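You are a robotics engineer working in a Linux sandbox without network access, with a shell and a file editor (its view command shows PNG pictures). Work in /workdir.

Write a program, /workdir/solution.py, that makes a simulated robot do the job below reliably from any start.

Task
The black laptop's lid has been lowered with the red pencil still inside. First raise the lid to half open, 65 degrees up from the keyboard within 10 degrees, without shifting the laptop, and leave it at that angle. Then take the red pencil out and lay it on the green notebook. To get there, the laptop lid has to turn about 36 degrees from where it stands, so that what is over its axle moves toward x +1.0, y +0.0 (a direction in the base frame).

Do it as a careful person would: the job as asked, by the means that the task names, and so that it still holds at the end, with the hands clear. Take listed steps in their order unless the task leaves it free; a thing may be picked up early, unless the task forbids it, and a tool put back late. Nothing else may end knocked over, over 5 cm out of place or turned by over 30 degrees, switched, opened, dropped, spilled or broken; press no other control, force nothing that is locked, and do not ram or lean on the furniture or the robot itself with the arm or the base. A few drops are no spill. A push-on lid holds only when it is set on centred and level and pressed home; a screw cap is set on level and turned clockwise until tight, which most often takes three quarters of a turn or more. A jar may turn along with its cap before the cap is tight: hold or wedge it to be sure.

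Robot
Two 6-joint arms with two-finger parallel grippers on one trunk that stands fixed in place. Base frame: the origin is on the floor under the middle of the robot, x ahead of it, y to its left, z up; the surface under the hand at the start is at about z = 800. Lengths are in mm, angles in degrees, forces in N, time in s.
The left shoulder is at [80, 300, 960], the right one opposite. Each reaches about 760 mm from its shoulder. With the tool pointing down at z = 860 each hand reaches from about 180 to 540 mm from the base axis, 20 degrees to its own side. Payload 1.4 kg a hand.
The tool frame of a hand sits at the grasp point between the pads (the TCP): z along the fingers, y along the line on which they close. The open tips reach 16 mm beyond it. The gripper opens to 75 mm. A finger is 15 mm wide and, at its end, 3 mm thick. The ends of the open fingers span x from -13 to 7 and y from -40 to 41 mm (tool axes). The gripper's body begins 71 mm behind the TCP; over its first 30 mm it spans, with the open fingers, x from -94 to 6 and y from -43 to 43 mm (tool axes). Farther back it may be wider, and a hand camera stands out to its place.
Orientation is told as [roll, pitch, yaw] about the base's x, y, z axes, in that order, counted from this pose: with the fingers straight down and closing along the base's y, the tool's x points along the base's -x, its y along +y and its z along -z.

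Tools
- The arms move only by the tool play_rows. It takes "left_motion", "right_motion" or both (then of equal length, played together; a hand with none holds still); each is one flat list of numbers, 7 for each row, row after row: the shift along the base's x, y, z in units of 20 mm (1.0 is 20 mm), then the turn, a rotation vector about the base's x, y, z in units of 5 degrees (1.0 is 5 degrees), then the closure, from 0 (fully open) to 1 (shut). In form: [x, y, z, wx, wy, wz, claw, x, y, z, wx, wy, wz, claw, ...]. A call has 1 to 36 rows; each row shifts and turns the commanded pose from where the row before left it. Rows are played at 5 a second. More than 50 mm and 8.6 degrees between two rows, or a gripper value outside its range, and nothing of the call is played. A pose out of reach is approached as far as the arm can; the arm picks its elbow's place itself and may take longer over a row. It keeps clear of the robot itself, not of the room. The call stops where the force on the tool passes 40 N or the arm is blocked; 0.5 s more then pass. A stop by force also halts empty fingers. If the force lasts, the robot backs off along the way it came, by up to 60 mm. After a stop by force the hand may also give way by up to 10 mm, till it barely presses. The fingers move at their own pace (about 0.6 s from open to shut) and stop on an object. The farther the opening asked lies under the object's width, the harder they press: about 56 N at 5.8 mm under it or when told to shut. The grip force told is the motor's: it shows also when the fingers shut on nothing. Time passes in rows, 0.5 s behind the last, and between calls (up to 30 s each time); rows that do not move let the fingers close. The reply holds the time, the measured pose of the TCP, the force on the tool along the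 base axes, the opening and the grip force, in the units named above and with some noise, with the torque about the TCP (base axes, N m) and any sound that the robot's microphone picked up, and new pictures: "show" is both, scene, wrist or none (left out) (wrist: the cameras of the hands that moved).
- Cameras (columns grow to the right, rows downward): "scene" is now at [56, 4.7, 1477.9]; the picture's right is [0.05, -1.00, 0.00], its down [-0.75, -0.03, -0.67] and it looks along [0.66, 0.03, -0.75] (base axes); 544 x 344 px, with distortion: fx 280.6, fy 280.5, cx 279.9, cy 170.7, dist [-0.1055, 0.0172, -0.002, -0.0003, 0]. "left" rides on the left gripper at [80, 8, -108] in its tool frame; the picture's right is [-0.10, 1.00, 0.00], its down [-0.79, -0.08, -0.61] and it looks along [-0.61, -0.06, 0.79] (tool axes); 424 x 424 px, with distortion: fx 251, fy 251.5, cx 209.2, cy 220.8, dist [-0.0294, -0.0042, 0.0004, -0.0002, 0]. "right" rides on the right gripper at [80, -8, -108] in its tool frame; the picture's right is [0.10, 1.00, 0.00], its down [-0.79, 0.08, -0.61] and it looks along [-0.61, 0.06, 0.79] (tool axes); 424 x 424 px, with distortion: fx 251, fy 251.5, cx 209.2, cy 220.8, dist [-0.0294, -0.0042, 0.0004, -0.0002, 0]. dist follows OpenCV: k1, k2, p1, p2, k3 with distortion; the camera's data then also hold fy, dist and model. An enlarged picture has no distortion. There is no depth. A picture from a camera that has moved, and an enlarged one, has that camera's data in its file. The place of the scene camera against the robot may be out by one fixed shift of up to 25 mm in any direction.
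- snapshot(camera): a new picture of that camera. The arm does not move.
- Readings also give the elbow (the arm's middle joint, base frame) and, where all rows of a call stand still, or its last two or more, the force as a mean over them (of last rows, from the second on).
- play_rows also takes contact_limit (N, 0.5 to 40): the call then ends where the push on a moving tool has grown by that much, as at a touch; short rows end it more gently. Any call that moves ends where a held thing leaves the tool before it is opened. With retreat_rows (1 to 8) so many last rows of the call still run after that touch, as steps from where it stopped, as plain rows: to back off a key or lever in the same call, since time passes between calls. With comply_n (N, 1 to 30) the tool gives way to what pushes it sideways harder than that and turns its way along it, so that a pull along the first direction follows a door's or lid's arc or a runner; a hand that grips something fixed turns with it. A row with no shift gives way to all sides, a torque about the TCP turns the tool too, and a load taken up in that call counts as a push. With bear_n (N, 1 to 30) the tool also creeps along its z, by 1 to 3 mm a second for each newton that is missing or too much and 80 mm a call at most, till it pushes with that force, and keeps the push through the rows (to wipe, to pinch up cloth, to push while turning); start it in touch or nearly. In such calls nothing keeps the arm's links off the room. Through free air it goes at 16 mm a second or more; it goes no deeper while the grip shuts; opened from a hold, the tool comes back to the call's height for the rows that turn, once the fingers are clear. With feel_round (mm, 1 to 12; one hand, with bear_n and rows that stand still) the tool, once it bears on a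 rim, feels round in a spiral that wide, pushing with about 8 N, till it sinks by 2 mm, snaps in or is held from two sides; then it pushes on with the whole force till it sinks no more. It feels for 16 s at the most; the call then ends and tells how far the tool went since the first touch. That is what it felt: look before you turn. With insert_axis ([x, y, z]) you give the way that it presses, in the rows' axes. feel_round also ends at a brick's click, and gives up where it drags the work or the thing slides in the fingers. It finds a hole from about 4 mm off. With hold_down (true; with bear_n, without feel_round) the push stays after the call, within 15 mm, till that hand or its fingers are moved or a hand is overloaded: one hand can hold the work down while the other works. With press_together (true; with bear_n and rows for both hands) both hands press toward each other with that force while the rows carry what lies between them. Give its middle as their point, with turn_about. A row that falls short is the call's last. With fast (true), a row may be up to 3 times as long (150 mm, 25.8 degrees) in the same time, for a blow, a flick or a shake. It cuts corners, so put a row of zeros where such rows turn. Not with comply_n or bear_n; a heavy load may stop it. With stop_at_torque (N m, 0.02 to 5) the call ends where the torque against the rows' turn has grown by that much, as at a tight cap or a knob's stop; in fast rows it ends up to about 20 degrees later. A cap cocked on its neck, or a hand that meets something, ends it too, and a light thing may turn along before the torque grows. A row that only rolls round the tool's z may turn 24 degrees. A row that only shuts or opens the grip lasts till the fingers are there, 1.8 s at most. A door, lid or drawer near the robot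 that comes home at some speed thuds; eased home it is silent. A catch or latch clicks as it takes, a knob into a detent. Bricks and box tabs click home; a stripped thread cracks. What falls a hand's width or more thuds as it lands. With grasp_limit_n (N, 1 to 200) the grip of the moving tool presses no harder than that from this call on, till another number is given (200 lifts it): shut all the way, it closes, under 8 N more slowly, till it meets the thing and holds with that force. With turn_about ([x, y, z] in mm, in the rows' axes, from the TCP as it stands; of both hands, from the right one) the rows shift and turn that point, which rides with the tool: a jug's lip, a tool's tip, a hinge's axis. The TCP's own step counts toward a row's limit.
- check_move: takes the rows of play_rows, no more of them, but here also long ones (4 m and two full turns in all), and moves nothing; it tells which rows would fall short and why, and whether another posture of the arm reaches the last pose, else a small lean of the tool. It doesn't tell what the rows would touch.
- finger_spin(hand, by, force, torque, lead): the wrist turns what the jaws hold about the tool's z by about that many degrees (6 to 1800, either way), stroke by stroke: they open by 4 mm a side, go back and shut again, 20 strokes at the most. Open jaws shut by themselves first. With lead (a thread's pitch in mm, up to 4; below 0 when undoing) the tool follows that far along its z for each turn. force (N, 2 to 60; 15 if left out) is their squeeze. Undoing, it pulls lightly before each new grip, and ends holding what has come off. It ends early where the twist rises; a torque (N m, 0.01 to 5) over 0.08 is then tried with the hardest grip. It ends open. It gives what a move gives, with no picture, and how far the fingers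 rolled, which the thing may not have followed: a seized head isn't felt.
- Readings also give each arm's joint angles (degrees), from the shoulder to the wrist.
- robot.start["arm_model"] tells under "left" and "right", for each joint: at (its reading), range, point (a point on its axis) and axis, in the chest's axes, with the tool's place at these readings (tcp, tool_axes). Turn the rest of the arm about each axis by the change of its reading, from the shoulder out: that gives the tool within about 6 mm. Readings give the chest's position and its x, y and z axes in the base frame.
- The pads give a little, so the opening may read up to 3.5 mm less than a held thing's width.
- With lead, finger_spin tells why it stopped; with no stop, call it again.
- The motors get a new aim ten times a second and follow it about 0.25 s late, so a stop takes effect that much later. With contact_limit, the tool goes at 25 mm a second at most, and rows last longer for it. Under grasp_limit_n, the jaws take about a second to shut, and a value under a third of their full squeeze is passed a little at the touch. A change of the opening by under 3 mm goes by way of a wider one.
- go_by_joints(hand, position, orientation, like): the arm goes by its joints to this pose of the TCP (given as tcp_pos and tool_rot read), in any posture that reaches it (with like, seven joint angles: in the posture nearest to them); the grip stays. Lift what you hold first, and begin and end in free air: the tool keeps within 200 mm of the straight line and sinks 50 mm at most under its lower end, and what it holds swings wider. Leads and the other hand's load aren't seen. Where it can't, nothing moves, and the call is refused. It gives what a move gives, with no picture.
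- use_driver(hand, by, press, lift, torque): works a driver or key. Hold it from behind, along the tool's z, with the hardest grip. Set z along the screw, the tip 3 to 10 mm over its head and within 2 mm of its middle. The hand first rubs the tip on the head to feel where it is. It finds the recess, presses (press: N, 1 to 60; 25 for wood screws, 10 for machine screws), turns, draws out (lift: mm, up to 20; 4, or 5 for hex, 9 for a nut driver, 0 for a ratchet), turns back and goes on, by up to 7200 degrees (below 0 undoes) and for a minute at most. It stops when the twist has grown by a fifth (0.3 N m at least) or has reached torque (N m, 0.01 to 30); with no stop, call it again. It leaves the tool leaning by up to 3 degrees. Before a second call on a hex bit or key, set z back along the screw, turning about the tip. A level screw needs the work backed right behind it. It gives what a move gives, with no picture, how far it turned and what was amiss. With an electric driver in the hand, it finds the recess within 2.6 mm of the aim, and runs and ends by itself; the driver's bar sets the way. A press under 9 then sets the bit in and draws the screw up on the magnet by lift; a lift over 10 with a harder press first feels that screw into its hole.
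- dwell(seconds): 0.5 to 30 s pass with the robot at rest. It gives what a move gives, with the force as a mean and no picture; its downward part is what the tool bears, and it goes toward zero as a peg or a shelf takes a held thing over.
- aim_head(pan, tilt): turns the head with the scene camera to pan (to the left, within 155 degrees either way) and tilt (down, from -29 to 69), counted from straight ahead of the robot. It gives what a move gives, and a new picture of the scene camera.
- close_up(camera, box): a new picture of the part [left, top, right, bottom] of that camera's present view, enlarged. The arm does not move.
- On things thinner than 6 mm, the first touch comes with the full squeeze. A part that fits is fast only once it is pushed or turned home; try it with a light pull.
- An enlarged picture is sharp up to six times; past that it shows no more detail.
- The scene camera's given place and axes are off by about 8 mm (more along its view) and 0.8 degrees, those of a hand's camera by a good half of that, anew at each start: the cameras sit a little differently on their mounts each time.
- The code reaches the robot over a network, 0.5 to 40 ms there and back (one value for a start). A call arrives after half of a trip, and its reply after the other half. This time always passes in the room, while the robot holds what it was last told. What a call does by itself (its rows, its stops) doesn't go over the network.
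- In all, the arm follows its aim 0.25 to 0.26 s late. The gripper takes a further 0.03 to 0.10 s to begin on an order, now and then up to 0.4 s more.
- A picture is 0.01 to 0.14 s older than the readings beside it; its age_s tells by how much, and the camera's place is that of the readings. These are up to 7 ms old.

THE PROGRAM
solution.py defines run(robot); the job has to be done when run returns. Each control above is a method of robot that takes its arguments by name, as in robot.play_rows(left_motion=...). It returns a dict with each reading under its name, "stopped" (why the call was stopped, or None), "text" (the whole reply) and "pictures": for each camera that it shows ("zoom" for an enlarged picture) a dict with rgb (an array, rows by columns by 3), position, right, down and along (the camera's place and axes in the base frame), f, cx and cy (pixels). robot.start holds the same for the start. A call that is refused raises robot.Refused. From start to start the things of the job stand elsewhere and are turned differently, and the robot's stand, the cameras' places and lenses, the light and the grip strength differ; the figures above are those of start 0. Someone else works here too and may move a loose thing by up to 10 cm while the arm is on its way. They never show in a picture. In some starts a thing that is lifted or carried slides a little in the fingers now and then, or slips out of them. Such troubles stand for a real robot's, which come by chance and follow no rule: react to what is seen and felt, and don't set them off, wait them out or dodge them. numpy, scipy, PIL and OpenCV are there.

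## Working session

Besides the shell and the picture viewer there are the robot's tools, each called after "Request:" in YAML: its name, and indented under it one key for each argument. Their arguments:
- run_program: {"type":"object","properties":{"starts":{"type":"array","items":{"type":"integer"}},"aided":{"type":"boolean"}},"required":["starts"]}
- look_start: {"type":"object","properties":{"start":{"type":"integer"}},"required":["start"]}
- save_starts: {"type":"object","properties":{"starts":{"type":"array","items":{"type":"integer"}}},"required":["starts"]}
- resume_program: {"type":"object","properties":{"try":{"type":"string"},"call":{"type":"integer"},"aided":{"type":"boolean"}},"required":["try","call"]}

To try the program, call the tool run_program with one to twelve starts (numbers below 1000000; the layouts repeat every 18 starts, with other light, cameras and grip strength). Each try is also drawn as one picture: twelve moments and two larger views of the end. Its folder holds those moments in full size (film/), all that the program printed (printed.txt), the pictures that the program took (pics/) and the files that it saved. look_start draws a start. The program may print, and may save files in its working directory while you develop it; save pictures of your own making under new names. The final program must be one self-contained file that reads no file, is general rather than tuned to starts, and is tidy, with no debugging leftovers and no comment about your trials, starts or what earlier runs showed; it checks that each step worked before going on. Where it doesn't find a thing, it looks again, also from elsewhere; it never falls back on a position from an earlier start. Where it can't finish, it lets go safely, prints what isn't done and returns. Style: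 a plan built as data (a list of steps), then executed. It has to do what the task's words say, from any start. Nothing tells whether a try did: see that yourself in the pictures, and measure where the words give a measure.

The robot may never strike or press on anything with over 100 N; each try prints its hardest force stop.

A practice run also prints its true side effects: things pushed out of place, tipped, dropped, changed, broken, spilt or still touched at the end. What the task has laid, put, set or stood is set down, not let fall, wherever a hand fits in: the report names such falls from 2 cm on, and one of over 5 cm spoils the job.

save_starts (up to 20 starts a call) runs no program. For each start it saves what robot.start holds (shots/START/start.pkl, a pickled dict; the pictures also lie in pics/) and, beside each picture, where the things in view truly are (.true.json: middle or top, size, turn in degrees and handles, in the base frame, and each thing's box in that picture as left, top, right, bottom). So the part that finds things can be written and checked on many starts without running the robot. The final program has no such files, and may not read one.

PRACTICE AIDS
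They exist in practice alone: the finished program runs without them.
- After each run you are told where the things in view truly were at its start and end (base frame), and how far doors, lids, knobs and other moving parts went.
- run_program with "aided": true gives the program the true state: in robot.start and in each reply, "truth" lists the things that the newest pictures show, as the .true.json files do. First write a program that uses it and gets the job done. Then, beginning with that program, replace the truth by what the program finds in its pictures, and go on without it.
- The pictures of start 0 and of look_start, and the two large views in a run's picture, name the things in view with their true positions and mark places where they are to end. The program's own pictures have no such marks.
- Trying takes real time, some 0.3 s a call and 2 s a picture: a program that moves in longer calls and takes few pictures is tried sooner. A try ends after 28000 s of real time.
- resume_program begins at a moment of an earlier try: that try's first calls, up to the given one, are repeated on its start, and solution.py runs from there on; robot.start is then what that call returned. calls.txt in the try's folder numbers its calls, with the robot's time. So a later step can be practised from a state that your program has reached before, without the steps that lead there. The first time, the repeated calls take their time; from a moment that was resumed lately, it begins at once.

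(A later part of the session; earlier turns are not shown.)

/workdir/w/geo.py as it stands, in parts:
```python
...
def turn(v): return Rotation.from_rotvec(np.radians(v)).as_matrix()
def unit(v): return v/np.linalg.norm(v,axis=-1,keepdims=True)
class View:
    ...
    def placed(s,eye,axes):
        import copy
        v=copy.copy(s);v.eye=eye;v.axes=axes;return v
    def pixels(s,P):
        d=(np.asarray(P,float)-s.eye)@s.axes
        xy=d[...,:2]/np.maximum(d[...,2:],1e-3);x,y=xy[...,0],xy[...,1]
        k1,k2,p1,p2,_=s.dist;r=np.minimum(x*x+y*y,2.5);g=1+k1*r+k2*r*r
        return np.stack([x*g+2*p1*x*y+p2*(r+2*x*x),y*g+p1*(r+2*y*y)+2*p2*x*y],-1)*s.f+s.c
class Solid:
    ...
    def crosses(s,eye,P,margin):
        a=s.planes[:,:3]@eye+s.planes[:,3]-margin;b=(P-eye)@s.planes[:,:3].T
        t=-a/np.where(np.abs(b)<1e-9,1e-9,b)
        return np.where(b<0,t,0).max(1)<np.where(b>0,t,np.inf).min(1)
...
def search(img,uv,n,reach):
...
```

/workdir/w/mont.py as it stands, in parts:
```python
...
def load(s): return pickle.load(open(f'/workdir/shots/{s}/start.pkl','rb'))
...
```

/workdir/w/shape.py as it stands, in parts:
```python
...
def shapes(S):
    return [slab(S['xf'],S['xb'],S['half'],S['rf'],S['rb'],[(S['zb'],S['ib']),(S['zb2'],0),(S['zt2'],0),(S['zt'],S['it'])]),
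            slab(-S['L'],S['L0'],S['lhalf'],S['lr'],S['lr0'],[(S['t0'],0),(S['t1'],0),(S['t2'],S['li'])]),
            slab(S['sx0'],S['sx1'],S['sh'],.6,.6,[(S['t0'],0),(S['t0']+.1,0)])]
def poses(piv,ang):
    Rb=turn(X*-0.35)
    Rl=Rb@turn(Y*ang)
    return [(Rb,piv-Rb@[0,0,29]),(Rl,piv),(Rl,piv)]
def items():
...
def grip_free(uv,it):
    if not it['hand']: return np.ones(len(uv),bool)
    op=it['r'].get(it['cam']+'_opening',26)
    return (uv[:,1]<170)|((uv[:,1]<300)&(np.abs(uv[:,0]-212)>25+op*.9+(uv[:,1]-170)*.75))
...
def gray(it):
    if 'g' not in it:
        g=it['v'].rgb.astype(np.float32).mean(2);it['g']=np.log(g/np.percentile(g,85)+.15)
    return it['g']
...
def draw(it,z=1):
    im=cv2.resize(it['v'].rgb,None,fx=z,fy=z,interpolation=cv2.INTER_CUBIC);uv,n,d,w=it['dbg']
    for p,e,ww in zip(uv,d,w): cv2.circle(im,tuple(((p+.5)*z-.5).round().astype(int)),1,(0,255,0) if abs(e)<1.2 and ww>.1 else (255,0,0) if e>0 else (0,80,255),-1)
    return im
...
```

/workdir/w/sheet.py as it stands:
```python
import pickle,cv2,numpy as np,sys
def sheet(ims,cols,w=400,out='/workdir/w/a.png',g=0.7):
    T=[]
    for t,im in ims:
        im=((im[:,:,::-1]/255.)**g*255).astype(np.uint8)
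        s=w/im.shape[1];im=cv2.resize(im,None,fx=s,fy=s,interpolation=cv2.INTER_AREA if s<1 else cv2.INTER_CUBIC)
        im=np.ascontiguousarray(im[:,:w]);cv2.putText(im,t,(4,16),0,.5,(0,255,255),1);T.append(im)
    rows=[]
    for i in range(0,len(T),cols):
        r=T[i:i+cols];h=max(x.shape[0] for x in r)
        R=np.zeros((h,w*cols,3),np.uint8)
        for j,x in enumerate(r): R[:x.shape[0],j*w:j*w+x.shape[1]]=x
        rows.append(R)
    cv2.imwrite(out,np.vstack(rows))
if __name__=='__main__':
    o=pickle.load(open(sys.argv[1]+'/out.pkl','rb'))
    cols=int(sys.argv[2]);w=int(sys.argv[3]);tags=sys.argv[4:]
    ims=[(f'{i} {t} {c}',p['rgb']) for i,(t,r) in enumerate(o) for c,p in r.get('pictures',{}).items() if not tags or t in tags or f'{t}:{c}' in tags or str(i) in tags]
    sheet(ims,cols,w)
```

View /workdir/w/a.png

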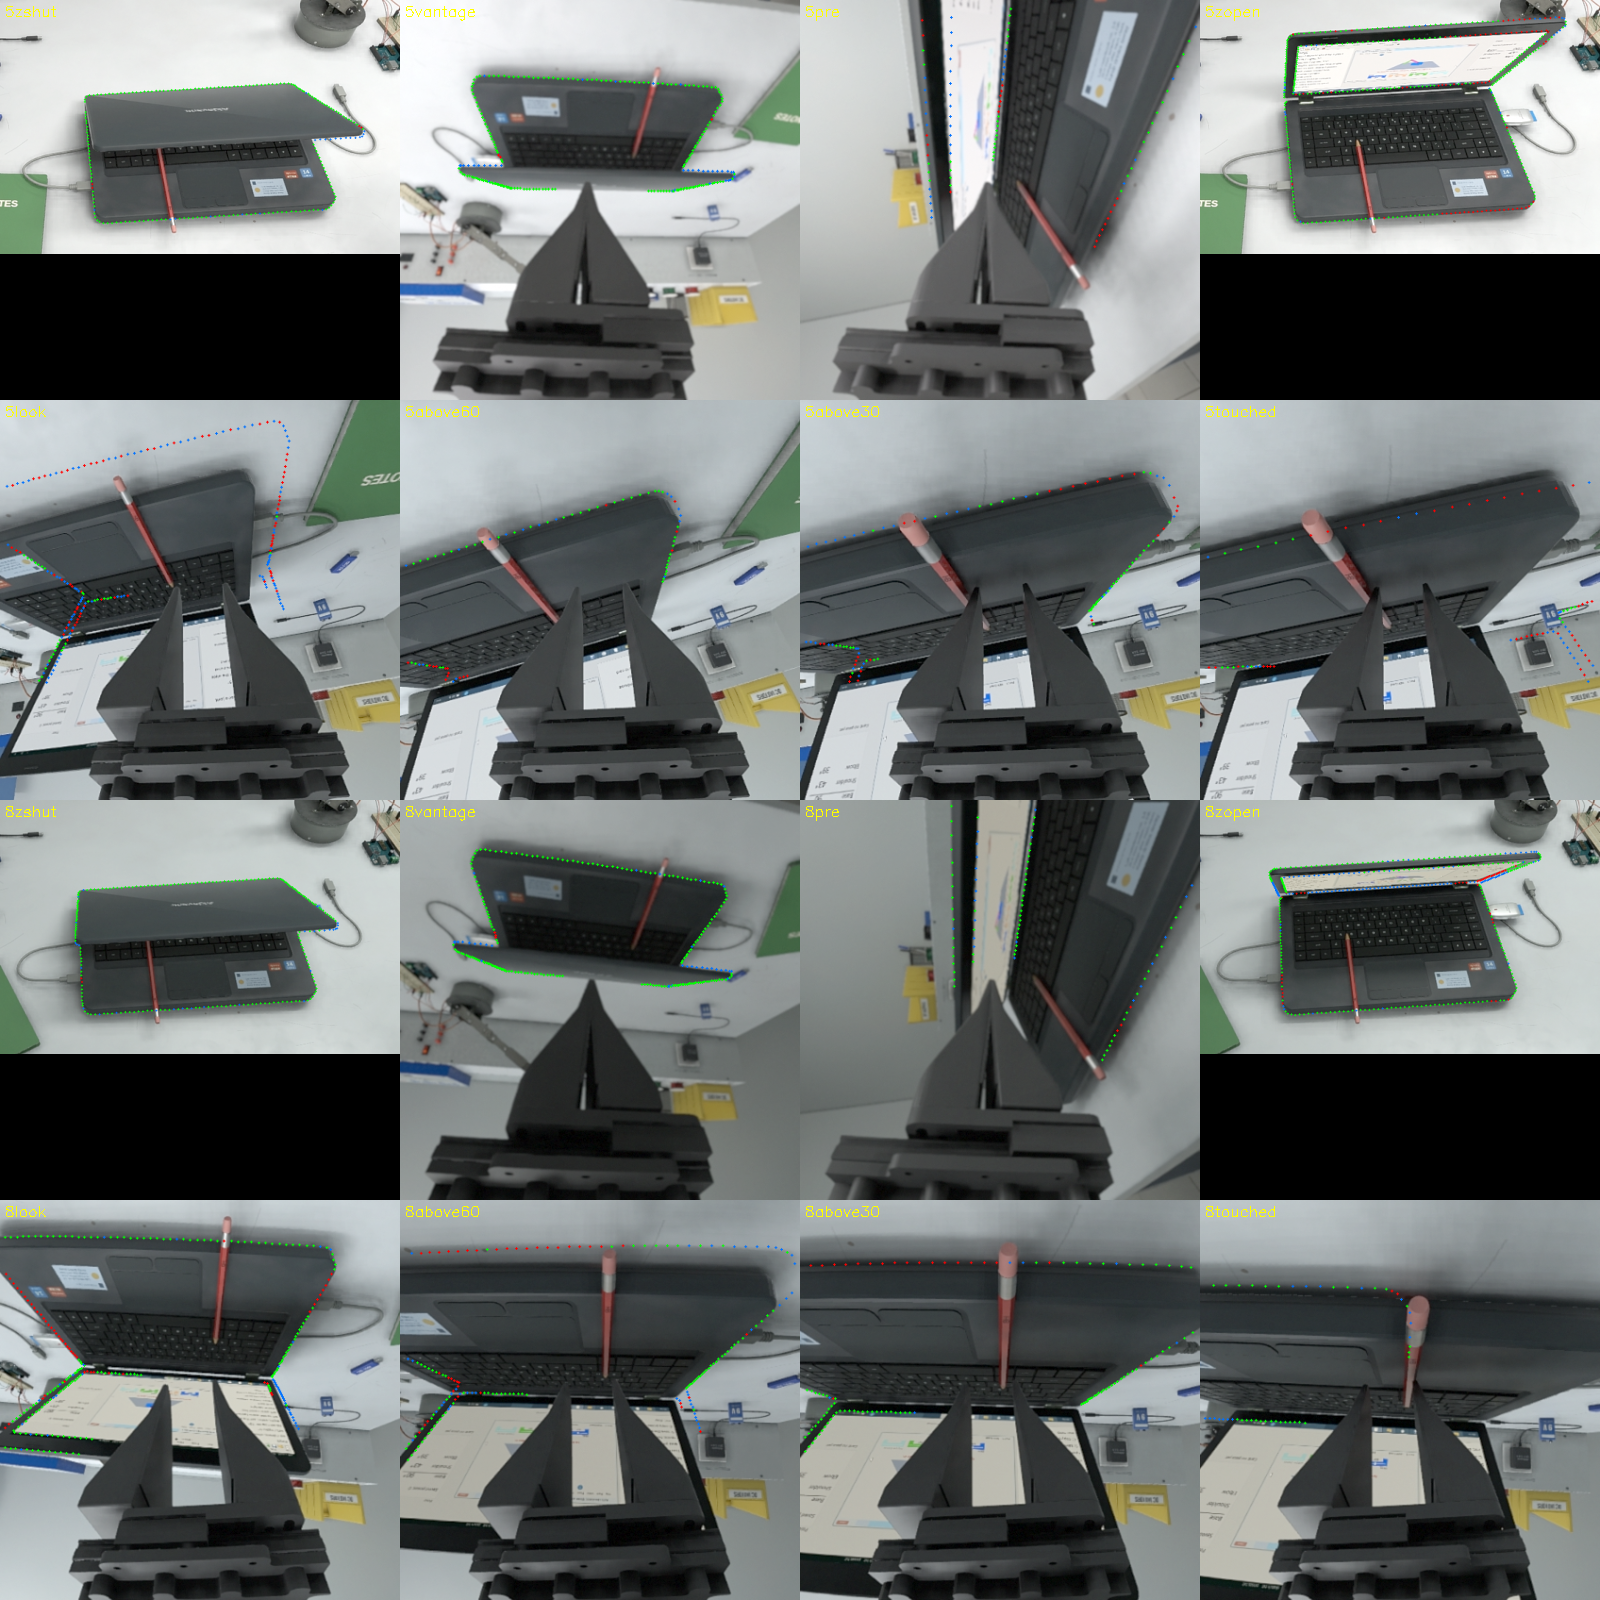

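```bash
cd /workdir; cat > w/shape2.py <<'E'
import sys,glob;sys.path.insert(0,'/workdir/w')
from geo import *
from sheet import sheet
import shape as sh
np.set_printoptions(precision=1,suppress=True,linewidth=200)
def outline(s,eye,step):
    front=s.planes[:,:3]@eye+s.planes[:,3]>0
    A=[]
    for i,j,ia,ib in s.edges[front[s.edges[:,0]]!=front[s.edges[:,1]]]:
        a,b=s.pts[ia],s.pts[ib];L=np.linalg.norm(b-a);n=max(1,round(L/step))
        if L<step/3: continue
        out=unit(np.cross(a-eye,b-eye));out*=np.sign(out@(a-s.mid))
        A+=[(ia,ib,(k+.5)/n,*out) for k in range(n)]
    return np.array(A)
def at(s,A): return s.pts[A[:,0].astype(int)]*(1-A[:,2:3])+s.pts[A[:,1].astype(int)]*A[:,2:3]
def joint(I,S,shapes,free,sampler,reaches,prior=3.):
    S0=dict(S)
    for reach in reaches:
        sol=shapes(S);pert=[shapes({**S,k:S[k]+.05}) for k in free]
        H=np.eye(len(free))/prior**2;g=np.array([S0[k]-S[k] for k in free])/prior**2;back=[]
        for it in I:
            v=it['cam_fn'](it,it['x']);sm=sampler(it,sol,v)
            Wf=lambda so:np.vstack([at(so[k],A)@R.T+t for k,A,R,t,_ in sm])
            W=Wf(sol);uv=v.pixels(W);n=np.vstack([s[4] for s in sm])
            d,gr=search(it['g'],uv,n,reach);w=np.clip(gr/it['gs'],0,1)**2*(gr>it['gs']/6)
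            it['dbg']=(uv,n,d,w);it['res']=np.median(np.abs(d[w>.1]))
            w=w/(1+(d/max(.7,reach/3))**2)*.3
            J=np.stack([np.sum((it['cam_fn'](it,it['x']+e*.01).pixels(W)-uv)*n,1)/.01 for e in np.eye(6)],1)
            K=np.stack([np.sum((v.pixels(Wf(p))-uv)*n,1)/.05 for p in pert],1)
            A=J.T@(J*w[:,None])+np.diag(it['sig']**-2.);B=J.T@(K*w[:,None]);b=J.T@(w*d)-it['x']/it['sig']**2
            Ai=np.linalg.inv(A);H+=K.T@(K*w[:,None])-B.T@Ai@B;g+=K.T@(w*d)-B.T@Ai@b;back.append((Ai,B,b))
        ds=np.linalg.solve(H,g)
        for k,e in zip(free,ds): S[k]+=e
        for it,(Ai,B,b) in zip(I,back): it['x']=it['x']+Ai@(b-B@ds)
    print({k:(round(float(S[k]),1),round(float(e),1)) for k,e in zip(free,np.sqrt(np.diag(np.linalg.inv(H))))})
def lap_sampler(it,sol,v):
    ps=sh.poses(it['piv'],it['ang']);out=[]
    eyes=[(v.eye-t)@R for R,t in ps]
    for k,(R,t) in enumerate(ps):
        if k==2 and eyes[2][2]>-25: continue
        A=outline(sol[k],eyes[k],7);W=at(sol[k],A)@R.T+t;uv=v.pixels(W);n=unit(v.pixels(W+A[:,3:]@R.T*.2)-uv)
        if k==2: n=-n
        h,w=v.rgb.shape[:2]
        ok=(uv>4).all(1)&(uv<[w-5,h-5]).all(1)&((W-v.eye)@v.axes[:,2]>20)&sh.grip_free(uv,it)
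        if k<2:
            j=1-k;ok&=~sol[j].crosses(eyes[j],(W-ps[j][1])@ps[j][0],2)
        out.append((k,A[ok],R,t,n[ok]))
    return out
if __name__=='__main__':
    I=sh.items()
    for it,x in zip(I,pickle.load(open('/workdir/w/x.pkl','rb'))):
        it['x']=x;sh.gray(it);it['gs']=.12;it['cam_fn']=sh.cam;it['sig']=np.array([4,4,4,10,10,10.] if it['hand'] else [.8,.8,.8,20,20,20])
    I=[it for it in I if it['tag'][1:] in('zshut','zopen','vantage','look','pre') and it['tag'] not in('5look','6look','5pre','7pre')]
    S=dict(sh.S0);S.update(sx0=-220,sx1=-28)
    free=[k for k in S if k not in('half','zt')]
    joint(I,S,sh.shapes,free,lap_sampler,[8,8,6,6,5,5,4,4,3,3,3,3,3,3])
    pickle.dump(S,open('/workdir/w/S.pkl','wb'))
    for it in I: print(it['tag'],it['x'],round(it['res'],2),end=' | ' if it['tag'][1:] not in('look',) else '\n')
    sheet([(it['tag'],sh.draw(it,2)) for it in I if it['tag'] in('1zshut','1zopen','1look','3pre','3look','3vantage')],3,540)
E
time python3 w/shape2.py
```

```text
{'xf': (-243.9, 0.7), 'xb': (1.2, 0.6), 'rf': (14.6, 0.8), 'rb': (10.7, 1.1), 'zb': (2.6, 2.2), 'ib': (7.5, 1.6), 'zb2': (13.2, 1.0), 'zt2': (28.0, 3.0), 'it': (-0.7, 0.3), 'L': (239.8, 0.6), 'L0': (-3.1, 0.6), 'lhalf': (187.2, 0.3), 'lr': (12.9, 0.8), 'lr0': (3.3, 2.2), 't0': (5.6, 0.4), 't1': (10.4, 1.0), 't2': (13.0, 0.5), 'li': (1.8, 0.4), 'sx0': (-213.3, 0.6), 'sx1': (-22.7, 0.6), 'sh': (173.5, 0.3)}
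1zshut [ -0.5   0.3   0.1 -11.1   5.5  17.7] 0.07 | 1vantage [ 2.7  0.4  0.9 -1.2  1.1  6.2] 0.07 | 1pre [ 0.4 -1.   1.7 -0.6  2.6  2.1] 0.22 | 1zopen [ -0.4   0.2   0.1 -12.5   5.1  18.5] 0.19 | 1look [1.4 0.3 3.8 0.1 7.6 3. ] 0.34
2zshut [-0.2  0.1  0.4 -9.6 -7.9 17.2] 0.07 | 2vantage [-1.9  3.6  0.8 -5.7 -9.2 -2. ] 0.1 | 2pre [-3.6  1.2  0.5 10.2  1.4 -9.6] 0.13 | 2zopen [ -0.2   0.1   0.4 -10.3  -8.7  17.5] 0.11 | 2look [ 1.3  1.3  0.5 -5.9  9.4  3.5] 0.29
3zshut [ 0.9  0.3 -0.4 -2.8 -6.9 10.9] 0.07 | 3vantage [  1.2   0.2  -1.2 -10.1   0.5  12.2] 0.08 | 3pre [ 1.4  0.6 -1.  -7.3 -1.6  3.7] 0.16 | 3zopen [ 0.9  0.3 -0.3 -2.9 -8.2 13.1] 0.09 | 3look [ 2.1 -2.4  1.2 -4.6  2.1  5.3] 0.36
4zshut [ 0.4  0.3 -0.4 -5.   3.6 -2.9] 0.07 | 4vantage [ 0.1  0.4 -0.8 -8.5  0.5 12.2] 0.06 | 4pre [-0.   1.6 -0.2 -3.4  1.4 -2.8] 0.22 | 4zopen [ 0.4  0.3 -0.3 -5.3  2.6 -2.2] 0.1 | 4look [ 1.1  0.2 -1.3  0.6 -1.4 -4.1] 0.31
5zshut [ 0.9  1.   0.6 21.9 24.5  6.7] 0.08 | 5vantage [ 2.6  2.1 -1.5 -5.2  4.6  1.6] 0.08 | 5zopen [ 1.1  0.9  0.7 20.2 21.7  6.5] 0.1 | 6zshut [ 0.1  0.1  0.3  9.8 -4.6  7.6] 0.05 | 6vantage [-1.4  0.7  0.4  4.9 -0.6 10.9] 0.08 | 6pre [-1.9  1.5 -1.7  1.5 -1.1  0.8] 0.18 | 6zopen [ 0.3 -0.   0.4  8.1 -7.2  8.6] 0.23 | 7zshut [ 0.1  1.4 -0.7 27.7 -9.1 -0.8] 0.07 | 7vantage [ 0.5  2.2 -1.9  5.2  0.1 -0.4] 0.07 | 7zopen [  0.2   1.4  -0.7  27.  -10.1  -0.2] 0.11 | 7look [ 0.6  1.7  3.3  1.6  9.  -4.3] 0.35
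8zshut [ 0.9  1.3  0.5  8.2 -4.4 11. ] 0.08 | 8vantage [ 0.1 -1.   1.9  1.   5.6  4.9] 0.11 | 8pre [-1.1 -2.6 -0.8 -3.5 -1.2  2.5] 0.17 | 8zopen [ 1.   1.1  0.6  5.3 -6.7  9.8] 0.16 | 8look [ -8.   -1.6   3.9  -3.3 -10.   17.5] 0.16
real	0m4.959s
user	0m4.922s
sys	0m0.151s
```

View /workdir/w/a.png

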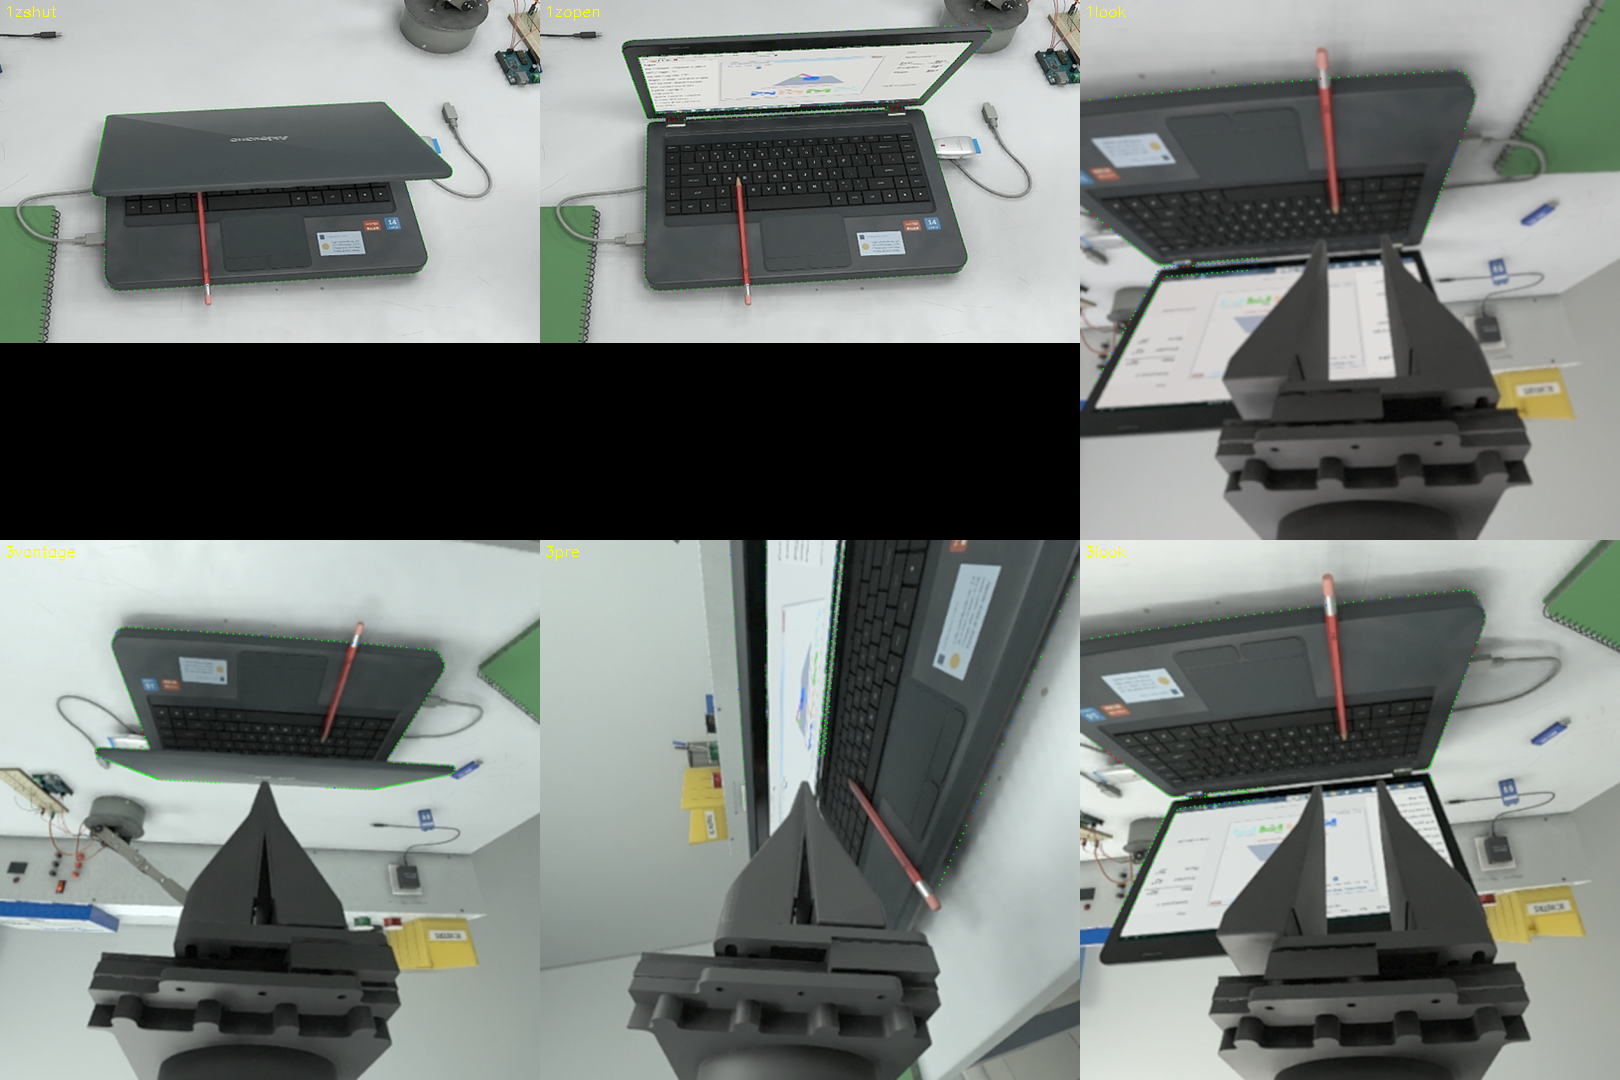

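```bash
cd /workdir; cat > w/shape3.py <<'E'
import sys,glob;sys.path.insert(0,'/workdir/w')
from geo import *
from sheet import sheet
import shape as sh, shape2 as s2
np.set_printoptions(precision=1,suppress=True,linewidth=200)
def shapes(S):
    a=np.radians(np.arange(0,360,30))
    pen=Solid(np.array([[x,S['pr']*np.cos(t),S['pr']*np.sin(t)] for x in(S['p0'],S['p1']) for t in a]))
    nb=Solid(np.array([[x,y,z] for x in(S['n0'],S['n1']) for y in(-S['nh'],S['nh']) for z in(6.4,6.5)]))
    return sh.shapes(S)+[pen,nb]
def chans(v):
    f=v.rgb.astype(np.float32);g=f.mean(2);wht=np.percentile(g,85);f=f/np.median(f[g>np.percentile(g,70)],0)
    s=f.sum(2)+.3
    return np.log(g/wht+.15),-3*(f[...,0]-f[...,1])/s,-4*(f[...,1]-(f[...,0]+f[...,2])/2)/s
def sampler(im,sol,v):
    out=[(*s,0) for s in s2.lap_sampler(im,sol,v)]
    for k,th,ch in((3,im['pen'],1),(4,im['nb'],2)):
        if k==3 and im['tag'][1:] in('zshut','pre','vantage'): continue
        R=turn(Z*th['yaw'])@(turn(Y*-1.) if k==3 else np.eye(3));t=np.array(th['centre'])+[0,0,.4]
        A=s2.outline(sol[k],(v.eye-t)@R,4 if k==3 else 7);W=s2.at(sol[k],A)@R.T+t;uv=v.pixels(W);n=unit(v.pixels(W+A[:,3:]@R.T*.2)-uv)
        h,w=v.rgb.shape[:2]
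        ok=(uv>4).all(1)&(uv<[w-5,h-5]).all(1)&((W-v.eye)@v.axes[:,2]>20)&sh.grip_free(uv,im)
        if k==4 and im['hand'] and im['tag'][1:]!='vantage': ok[:]=False
        out.append((k,A[ok],R,t,n[ok],ch))
    return [o for o in out if len(o[1])]
groups=[];X0=dict(zip([i['tag'] for i in sh.items()],pickle.load(open('/workdir/w/x.pkl','rb'))))
for d in sorted(glob.glob('/workdir/runs/006_start*')):
    o=pickle.load(open(d+'/out.pkl','rb'));T={};scene=[]
    for t,r in o:
        for x in r.get('truth',[]): T[x['name']]=x
        if t in('zshut','zopen','znb','zpen','vantage','pre','look','above60','above30'):
            cam=[c for c in r['pictures'] if c!='scene'][0];v=View(r['pictures'][cam]);lid=T['laptop lid']
            im=dict(tag=d[-1]+t,v=v,piv=np.array(lid['pivot'],float),ang=lid['now'],hand=cam!='zoom',about=np.array(r[cam+'_tcp_pos']) if cam!='zoom' else v.eye,r=r,cam=cam,pen=T['pencil'],nb=T['notebook'],ch=chans(v))
            if cam=='zoom': scene.append(im)
            elif im['tag'] not in('5look','6look','5pre','7pre','5above60','6above60','8look','8above60') and not(t=='above30' and d[-1] in '5'): groups.append(dict(ims=[im],x=X0[im['tag']].copy(),sig=np.array([4,4,4,10,10,10.])))
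    groups.append(dict(ims=scene,x=X0[d[-1]+'zshut'].copy(),sig=np.array([.8,.8,.8,20,20,20])))
S=dict(sh.S0);S.update(sx0=-214,sx1=-24,sh=173.5,pr=3.7,p0=-65,p1=68,n0=-72,n1=77,nh=105)
free=[k for k in S if k not in('half',)];S0=dict(S);prior=3.
for reach in [10,8,8,6,6,5,5,4,4,3,3,3,3,3,3,3,3]:
    sol=shapes(S);pert=[shapes({**S,k:S[k]+.05}) for k in free]
    H=np.eye(len(free))/prior**2;g=np.array([S0[k]-S[k] for k in free])/prior**2;back=[]
    for G in groups:
        Js,Ks,ds,ws=[],[],[],[]
        for im in G['ims']:
            v=sh.cam(im,G['x']);sm=sampler(im,sol,v)
            Wf=lambda so:np.vstack([s2.at(so[s[0]],s[1])@s[2].T+s[3] for s in sm])
            W=Wf(sol);uv=v.pixels(W);n=np.vstack([s[4] for s in sm]);ch=np.concatenate([[s[5]]*len(s[1]) for s in sm])
            d=np.zeros(len(uv));gr=d.copy()
            for c in range(3):
                if (ch==c).any(): d[ch==c],gr[ch==c]=search(im['ch'][c],uv[ch==c],n[ch==c],reach)
            w=np.clip(gr/.12,0,1)**2*(gr>.02);im['dbg']=(uv,n,d,w);im['res']=np.median(np.abs(d[w>.1]))
            ws.append(w/(1+(d/max(.7,reach/3))**2)*.3);ds.append(d)
            Js.append(np.stack([np.sum((sh.cam(im,G['x']+e*.01).pixels(W)-uv)*n,1)/.01 for e in np.eye(6)],1))
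            Ks.append(np.stack([np.sum((v.pixels(Wf(p))-uv)*n,1)/.05 for p in pert],1))
        J,K,d,w=np.vstack(Js),np.vstack(Ks),np.concatenate(ds),np.concatenate(ws)
        A=J.T@(J*w[:,None])+np.diag(G['sig']**-2.);B=J.T@(K*w[:,None]);b=J.T@(w*d)-G['x']/G['sig']**2
        Ai=np.linalg.inv(A);H+=K.T@(K*w[:,None])-B.T@Ai@B;g+=K.T@(w*d)-B.T@Ai@b;back.append((Ai,B,b))
    dS=np.linalg.solve(H,g)
    for k,e in zip(free,dS): S[k]+=e
    for G,(Ai,B,b) in zip(groups,back): G['x']=G['x']+Ai@(b-B@dS)
print({k:(round(float(S[k]),1),round(float(e),1)) for k,e in zip(free,np.sqrt(np.diag(np.linalg.inv(H))))})
for G in groups: print(G['ims'][0]['tag'],G['x'],[round(float(i['res']),2) for i in G['ims']],end=' | ' if G['ims'][0]['hand'] else '\n')
sheet([(i['tag'],sh.draw(i,2)) for G in groups for i in G['ims'] if i['tag'] in('1znb','1zpen','3znb','1above60','3above30','7above30')],3,540)
E
time python3 w/shape3.py
cat > w/fing.py <<'E'
import sys,glob;sys.path.insert(0,'/workdir/w')
from geo import *
from sheet import sheet
np.set_printoptions(precision=1,suppress=True,linewidth=200)
R0=np.diag([-1.,1,-1])
out={'left':[],'right':[]}
for s in range(18):
    d=pickle.load(open(f'/workdir/shots/{s}/start.pkl','rb'))
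    for h in out:
        v=View(d['pictures'][h]);R=Rotation.from_euler('xyz',d[h+'_tool_rot'],degrees=True).as_matrix()@R0
        vt=v.placed((v.eye-d[h+'_tcp_pos'])@R,R.T@v.axes)
        if s<2: print(vt.eye,vt.axes.T.ravel()*100)
        g=cv2.resize(v.rgb.astype(np.float32).max(2),None,fx=4,fy=4,interpolation=cv2.INTER_CUBIC);row=[]
        for sy in(-1,1):
            u=vt.pixels([3,sy*39,16]);x0,y0=int(u[0]*4)-80,int(u[1]*4)-70
            w=g[y0:y0+150,x0:x0+160];dark=np.percentile(w[-20:],12);bg=np.median(w[:20])
            m=(w<(dark+bg)/2).astype(np.uint8);n,lab=cv2.connectedComponents(m)
            k=np.bincount(lab[-1][lab[-1]>0]).argmax();ys,xs=np.nonzero(lab==k);top=ys.min()
            tip=np.array([xs[ys<top+8].mean()+x0+.5,top+y0])/4-.5
            row+=list(tip-u)
        out[h].append(row)
for h in out:
    a=np.array(out[h]);print(h);print(a.T);print(np.median(a,0))
E
python3 w/fing.py
```

```text
{'xf': (-241.3, 0.4), 'xb': (4.6, 0.3), 'rf': (16.3, 0.5), 'rb': (11.6, 1.1), 'zb': (-2.2, 0.9), 'ib': (11.6, 0.7), 'zb2': (15.6, 0.6), 'zt2': (28.1, 2.4), 'zt': (31.1, 0.3), 'it': (0.0, 0.1), 'L': (239.2, 0.4), 'L0': (-2.5, 0.4), 'lhalf': (186.4, 0.1), 'lr': (14.8, 0.8), 'lr0': (1.6, 1.7), 't0': (8.2, 0.2), 't1': (13.6, 0.3), 't2': (15.9, 0.3), 'li': (3.5, 0.7), 'sx0': (-211.8, 0.4), 'sx1': (-21.1, 0.4), 'sh': (172.9, 0.1), 'pr': (4.2, 0.0), 'p0': (-56.5, 0.3), 'p1': (74.6, 0.3), 'n0': (-70.9, 0.1), 'n1': (77.4, 0.2), 'nh': (106.3, 0.1)}
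1vantage [2.6 0.3 0.7 2.7 2.8 5.7] [0.13] | 1pre [ 0.4 -1.1  1.7  0.6  3.2  3.5] [0.36] | 1look [1.5 0.5 4.  3.5 5.6 3.9] [0.33] | 1above60 [0.9 0.9 3.5 2.5 6.2 1.9] [0.35] | 1above30 [0.8 1.  3.5 1.6 6.8 1. ] [0.24] | 1zshut [-0.5  0.3  0.1 -6.9  6.4 15.9] [0.08, 0.18, 0.32, 0.19]
2vantage [-2.1  3.4  0.4 -2.1 -6.6 -2.5] [0.2] | 2pre [-3.6  1.1  0.9 11.4  0.8 -8.3] [0.1] | 2look [ 1.3  1.4  0.6 -2.   8.6  3.5] [0.29] | 2above60 [ 1.3  1.5  0.3 -3.7  8.1  0.1] [0.2] | 2above30 [ 1.2  1.5  0.2 -3.6  8.3  0.4] [0.23] | 2zshut [-0.2  0.1  0.4 -4.8 -8.4 14.9] [0.09, 0.13, 0.33, 0.37]
3vantage [ 1.2  0.1 -1.2 -6.   0.2 11.9] [0.11] | 3pre [ 1.4  0.6 -1.  -6.3 -0.9  5.2] [0.35] | 3look [ 2.2 -2.3  1.5 -1.4 -0.1  5.9] [0.29] | 3above60 [ 2.  -1.8  1.4 -3.6 -0.3  4.2] [0.21] | 3above30 [ 2.  -1.7  1.5 -3.7 -0.5  5. ] [0.24] | 3zshut [ 1.   0.4 -0.2  2.1 -9.8 11.7] [0.3, 0.19, 0.41, 0.44]
4vantage [-0.1  0.3 -1.  -4.7  2.  11.4] [0.13] | 4pre [-0.   1.6 -0.5 -1.6  1.  -1.3] [0.38] | 4look [ 1.1  0.3 -1.2  4.4 -2.5 -3.9] [0.19] | 4above60 [ 1.3  0.5 -1.4  4.1 -2.7 -4.9] [0.2] | 4above30 [ 1.3  0.5 -1.4  4.3 -2.5 -4.8] [0.2] | 4zshut [ 0.4  0.2 -0.3 -0.2  2.9 -5. ] [0.09, 0.11, 0.23, 0.27]
5vantage [ 2.3  1.9 -2.  -1.4  7.7  1.1] [0.16] | 5zshut [ 1.1  0.9  0.7 25.6 21.5  4.7] [0.17, 0.19, 0.34, 0.33]
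6vantage [-1.5  0.6  0.2  8.8  0.9 10.4] [0.12] | 6pre [-1.9 -0.8 -2.  -1.3 -1.4 -0. ] [0.33] | 6above30 [ 4.3  1.2 -0.1 -5.2  7.5 -6.1] [0.19] | 6zshut [ 0.2 -0.   0.3 13.8 -6.   5.9] [0.06, 0.23, 0.32, 0.36]
7vantage [ 0.5  2.1 -1.9  9.1 -0.  -0.7] [0.12] | 7look [ 0.6  1.7  3.3  5.2  8.6 -4.7] [0.29] | 7above60 [ 0.2  1.9  2.5  5.5  8.1 -6.2] [0.31] | 7above30 [-0.   2.   2.5  4.8  8.8 -7. ] [0.31] | 7zshut [  0.2   1.4  -0.6  31.4 -11.5  -1.6] [0.14, 0.17, 0.29, 0.36]
8vantage [-0.3 -1.1  1.3  5.1  9.9  4.2] [0.2] | 8pre [-1.1 -2.8 -0.8 -2.3 -1.2  3.8] [0.31] | 8above30 [-6.2 -0.4  3.1 -2.6 -4.2  2.6] [0.22] | 8zshut [ 1.   1.2  0.4 11.9 -5.   8.7] [0.15, 0.21, 0.37, 0.4]
[  80.3    7.7 -107.3] [ -9.6  99.5   0.1 -78.7  -7.5 -61.2 -60.9  -6.   79.1]
[  79.7   -8.1 -107.7] [  9.8  99.5   0.1 -78.6   7.9 -61.3 -61.    5.9  79. ]
[  80.3    7.2 -107.3] [ -9.8  99.5   0.1 -78.7  -7.7 -61.2 -60.9  -6.1  79.1]
[  79.4   -7.9 -107.7] [  9.8  99.5  -0.  -78.6   7.7 -61.3 -61.    6.   79. ]
left
[[  8.4   5.9  -4.1   2.7   0.8 -20.   -7.3  -0.9  -8.5   3.4   3.9   0.4  -7.8  -3.   -3.4  -4.2  -7.6   2.3]
 [ -1.1 -10.8  -4.9  -5.1  -1.  -18.  -18.1  -5.6  -3.1   1.3 -18.   -4.9  -4.4  -4.1 -18.2  -5.9 -18.1   4. ]
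 [  8.2   1.6  -8.7  -0.9   8.3   6.3   4.5   1.8  -5.    8.3   5.4  10.9  -4.1  -2.3  13.1   0.5  -1.7  -2.6]
 [ -2.2 -10.2  -5.6  -4.6  -2.3  -0.7  -6.9  -6.1  -3.1   0.4  -1.6  -6.2  -4.7  -5.1  -7.4  -8.4  -9.    4.6]]
[-2.  -5.   1.7 -4.9]
right
[[ -7.6   1.9   1.6   0.4  -3.  -13.8  -4.4 -13.2 -13.3   2.7  -2.2  -1.6   8.2  -0.7   8.5   0.6  -4.5   8.8]
 [ -1.4 -11.5   2.5  -6.1 -11.1  -2.4 -18.2 -10.8  -5.5  -7.6 -11.7  -5.   -3.8 -12.1 -13.5  -0.9  -5.7 -13.1]
 [ -0.4   9.6   3.2  -4.4  -7.5  -9.4   3.5  -1.1  -2.2  -1.8  10.   -2.2   7.8  10.8  14.7   4.2  -2.1   9.1]
 [ -0.5 -10.8   1.3  -5.6 -10.7  -2.5 -18.  -10.   -4.9  -6.9 -10.2  -5.4  -3.7 -10.3 -12.3  -0.9  -5.2 -13.8]]
[-1.1 -6.8  1.4 -6.3]
real	0m11.766s
user	0m11.612s
sys	0m0.309s
```

View /workdir/w/a.png

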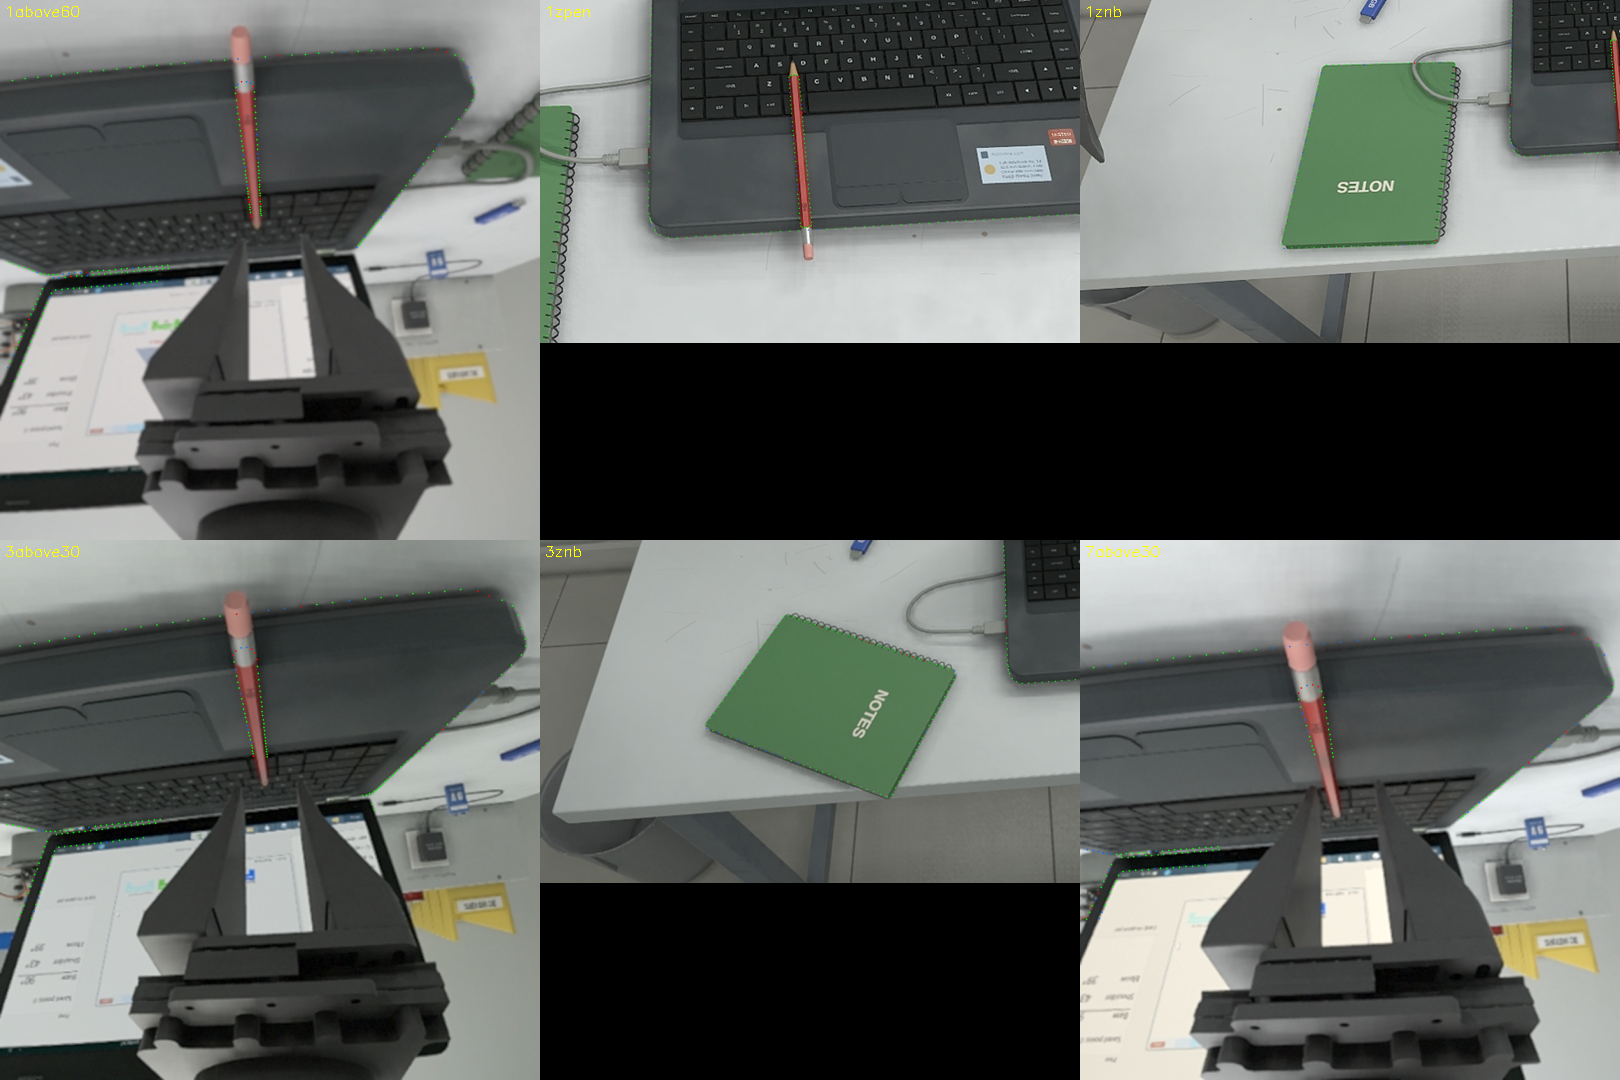

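```bash
cd /workdir; sed -i "s/for z in(6.4,6.5)/for z in(S['nz'],6.5)/; s/S.update(sx0=-214,sx1=-24,sh=173.5,pr=3.7,p0=-65,p1=68,n0=-72,n1=77,nh=105)/S.update(sx0=-214,sx1=-24,sh=173.5,pr=3.9,p0=-60,p1=71,n0=-71,n1=77,nh=105,nz=-4,t0=4,t1=10,t2=13,zt2=29,it=1)/; s/if k not in('half',)/if k not in('half','xf','xb','nh','zt2','it','t2')/" w/shape3.py; python3 w/shape3.py | cut -c1-600 | head -4
cat > w/fing2.py <<'E'
import sys,glob;sys.path.insert(0,'/workdir/w')
from geo import *
from sheet import sheet
import shape as sh, shape2 as s2
np.set_printoptions(precision=1,suppress=True,linewidth=200)
R0=np.diag([-1.,1,-1])
def shapes(S):
    return [Solid(np.array([[x,sy*(37.5+y),z] for z,xs,ys in((S['zt'],(S['a0'],S['b0']),(0,S['h0'])),(-6,(S['a1'],S['b1']),(S['g1'],S['h1']))) for x in xs for y in ys])) for sy in(-1,1)]
def sampler(it,sol,v):
    out=[]
    for k in(0,1):
        A=s2.outline(sol[k],v.eye,1.2);W=s2.at(sol[k],A);uv=v.pixels(W);n=unit(v.pixels(W+A[:,3:]*.2)-uv);ok=W[:,2]>-3
        out.append((k,A[ok],np.eye(3),np.zeros(3),n[ok]))
    return out
I=[];S=dict(zt=16,a0=-3,b0=7,h0=2.5,a1=-18,b1=7,g1=0,h1=7)
for s in range(18):
    d=pickle.load(open(f'/workdir/shots/{s}/start.pkl','rb'))
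    for h in('left','right'):
        v=View(d['pictures'][h]);R=Rotation.from_euler('xyz',d[h+'_tool_rot'],degrees=True).as_matrix()@R0
        v=v.placed((v.eye-d[h+'_tcp_pos'])@R,R.T@v.axes);g=v.rgb.astype(np.float32).max(2)
        it=dict(tag=f'{s}{h}',v=v,about=v.eye,x=np.zeros(6),cam_fn=sh.cam,g=np.log(g/np.percentile(g,85)+.15),gs=.12,sig=np.array([.01,.01,.01,4,4,4]));I.append(it)
        sol=shapes(S);sm=sampler(it,sol,v);W=np.vstack([s2.at(sol[k],A) for k,A,*_ in sm]);n=np.vstack([m[4] for m in sm]);gb=cv2.GaussianBlur(it['g'],(0,0),1.2)
        T=np.stack(np.meshgrid(*[np.arange(-12,12.1,1.5)]*3),-1).reshape(-1,3);q=v.pixels(W[None]-T[:,None])
        f=lambda p:map_coordinates(gb,[p[...,1],p[...,0]],order=1,mode='nearest')
        it['x'][3:]=T[(f(q+2*n)-f(q-2*n)).mean(1).argmax()]
s2.joint(I,S,shapes,['a0','b0','h0','a1','b1','g1','h1'],sampler,[5,4,4,3,3,3,2,2,2,2])
Xs=np.array([it['x'][3:] for it in I]);print(Xs.T,Xs.mean(0),Xs.std(0),np.array([it['res'] for it in I]))
sheet([(it['tag'],sh.draw(it,4)[640:1040,480:1280]) for it in I[18:30]],4,400)
# left wall
d=pickle.load(open('/workdir/shots/6/start.pkl','rb'));v=View(d['pictures']['scene'])
im=v.rgb.copy()
for y in(500,600,700,800,900):
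    cv2.polylines(im,[v.pixels([[x,y,0] for x in range(300,1500,100)]).astype(np.int32)],False,(255,0,0),1)
a=cv2.imread('/workdir/w/a.png');b=np.zeros((344,1600,3),np.uint8);b[:,:544]=im[:,:,::-1];cv2.imwrite('/workdir/w/a.png',np.vstack([a,b]))
E
python3 w/fing2.py
```

```text
{'rf': (16.2, 0.4), 'rb': (9.2, 1.0), 'zb': (-1.2, 0.9), 'ib': (10.8, 0.7), 'zb2': (15.4, 0.3), 'zt': (32.3, 0.3), 'L': (238.3, 0.3), 'L0': (-3.3, 0.3), 'lhalf': (186.1, 0.1), 'lr': (13.2, 0.8), 'lr0': (5.0, 3.0), 't0': (6.3, 0.2), 't1': (13.3, 0.2), 'li': (4.0, 3.0), 'sx0': (-212.6, 0.4), 'sx1': (-22.3, 0.4), 'sh': (172.8, 0.1), 'pr': (4.2, 0.0), 'p0': (-58.1, 0.3), 'p1': (72.7, 0.3), 'n0': (-69.3, 0.2), 'n1': (76.9, 0.2), 'nz': (-0.8, 0.5)}
1vantage [2.6 0.4 0.7 1.6 2.4 5.2] [0.15] | 1pre [0.4 1.  1.7 4.4 3.4 4.4] [0.16] | 1look [1.4 0.5 4.  1.9 5.8 3.8] [0.36] | 1above60 [0.9 0.8 3.4 0.6 6.2 2. ] [0.32] | 1above30 [ 0.9  1.   3.5 -0.4  6.8  1.4] [0.2] | 1zshut [-0.6  0.3  0.  -7.6  7.1 15.7] [0.16, 0.22, 0.33, 0.29]
2vantage [-2.1  3.6  0.5 -3.  -6.6 -3.1] [0.2] | 2pre [-3.3  3.5  1.2 15.1  0.3 -7.4] [0.43] | 2look [ 1.2  1.4  0.5 -3.7  9.   3.3] [0.3] | 2above60 [ 1.2  1.5  0.2 -5.6  8.2  0.5] [0.21] | 2above30 [ 1.2  1.5  0.2 -5.5  8.4  0.7] [0.22] | 2zshut [-0.2  0.2  0.4 -5.3 -8.4 15.4] [0.12, 0.11, 0.32, 0.35]
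3vantage [ 1.2  0.3 -1.2 -6.9  0.7 11.4] [0.11] | 3pre [ 1.4  0.5 -1.  -7.  -1.3  3.9] [0.16] | 3look [ 2.1 -2.3  1.5 -3.1  0.4  5.8] [0.33] | 3above60 [ 2.  -1.8  1.4 -5.5 -0.2  4.6] [0.24] | 3above30 [ 2.  -1.7  1.5 -5.6 -0.5  5.4] [0.29] | 3zshut [  1.    0.5  -0.2   1.5 -10.3  12.1] [0.28, 0.22, 0.41, 0.41]
{'a0': (-3.9, 0.7), 'b0': (7.0, 0.6), 'h0': (2.5, 0.1), 'a1': (-21.3, 1.7), 'b1': (8.1, 1.0), 'g1': (-0.3, 0.3), 'h1': (5.6, 0.6)}
[[ 4.2  0.2  2.  -4.9  3.9  3.7  4.2  4.4 -0.1  2.3  2.5  1.4  5.7 -8.4  0.2 -5.9  0.5 -3.3  2.3  3.4  5.9 -7.  -3.1  2.1 -0.2  2.3  1.5 -6.6 -4.7 -5.4 -1.5  1.6 -5.1  0.8  9.  -2.5]
 [-4.9  2.4 -2.3 -2.4  3.8 -1.5 -0.4  1.2 -2.8  3.3 -2.6  6.8 -4.7  1.1 -0.5  4.6  3.7  4.7 -3.4 -0.1 -3.9 -1.1 -3.5  1.1  3.1 -4.6  1.3 -1.8 -4.2 -5.6  0.4 -1.2  2.9  2.1  0.6 -4.7]
 [-1.2  5.6 -7.4  3.  -5.8  3.  -5.1 -6.4  5.5 -8.3  2.   3.3 -8.5 -2.   0.6  6.5  2.1  8.1  4.1 -6.  -4.2  7.   6.8 -1.8  1.7 -1.7 -1.1  5.6  8.2  1.6  1.3  3.1  5.3  0.2 -2.5 -4.1]] [ 0.2 -0.4  0.5] [4.1 3.2 4.8] [0.1 0.1 0.1 0.1 0.1 0.1 0.1 0.1 0.1 0.1 0.1 0.1 0.1 0.1 0.1 0.2 0.1 0.2 0.1 0.1 0.2 0.1 0.1 0.1 0.1 0.1 0.1 0.1 0.1 0.1 0.3 0.1 0.1 0.1 0.1 0.1]
```

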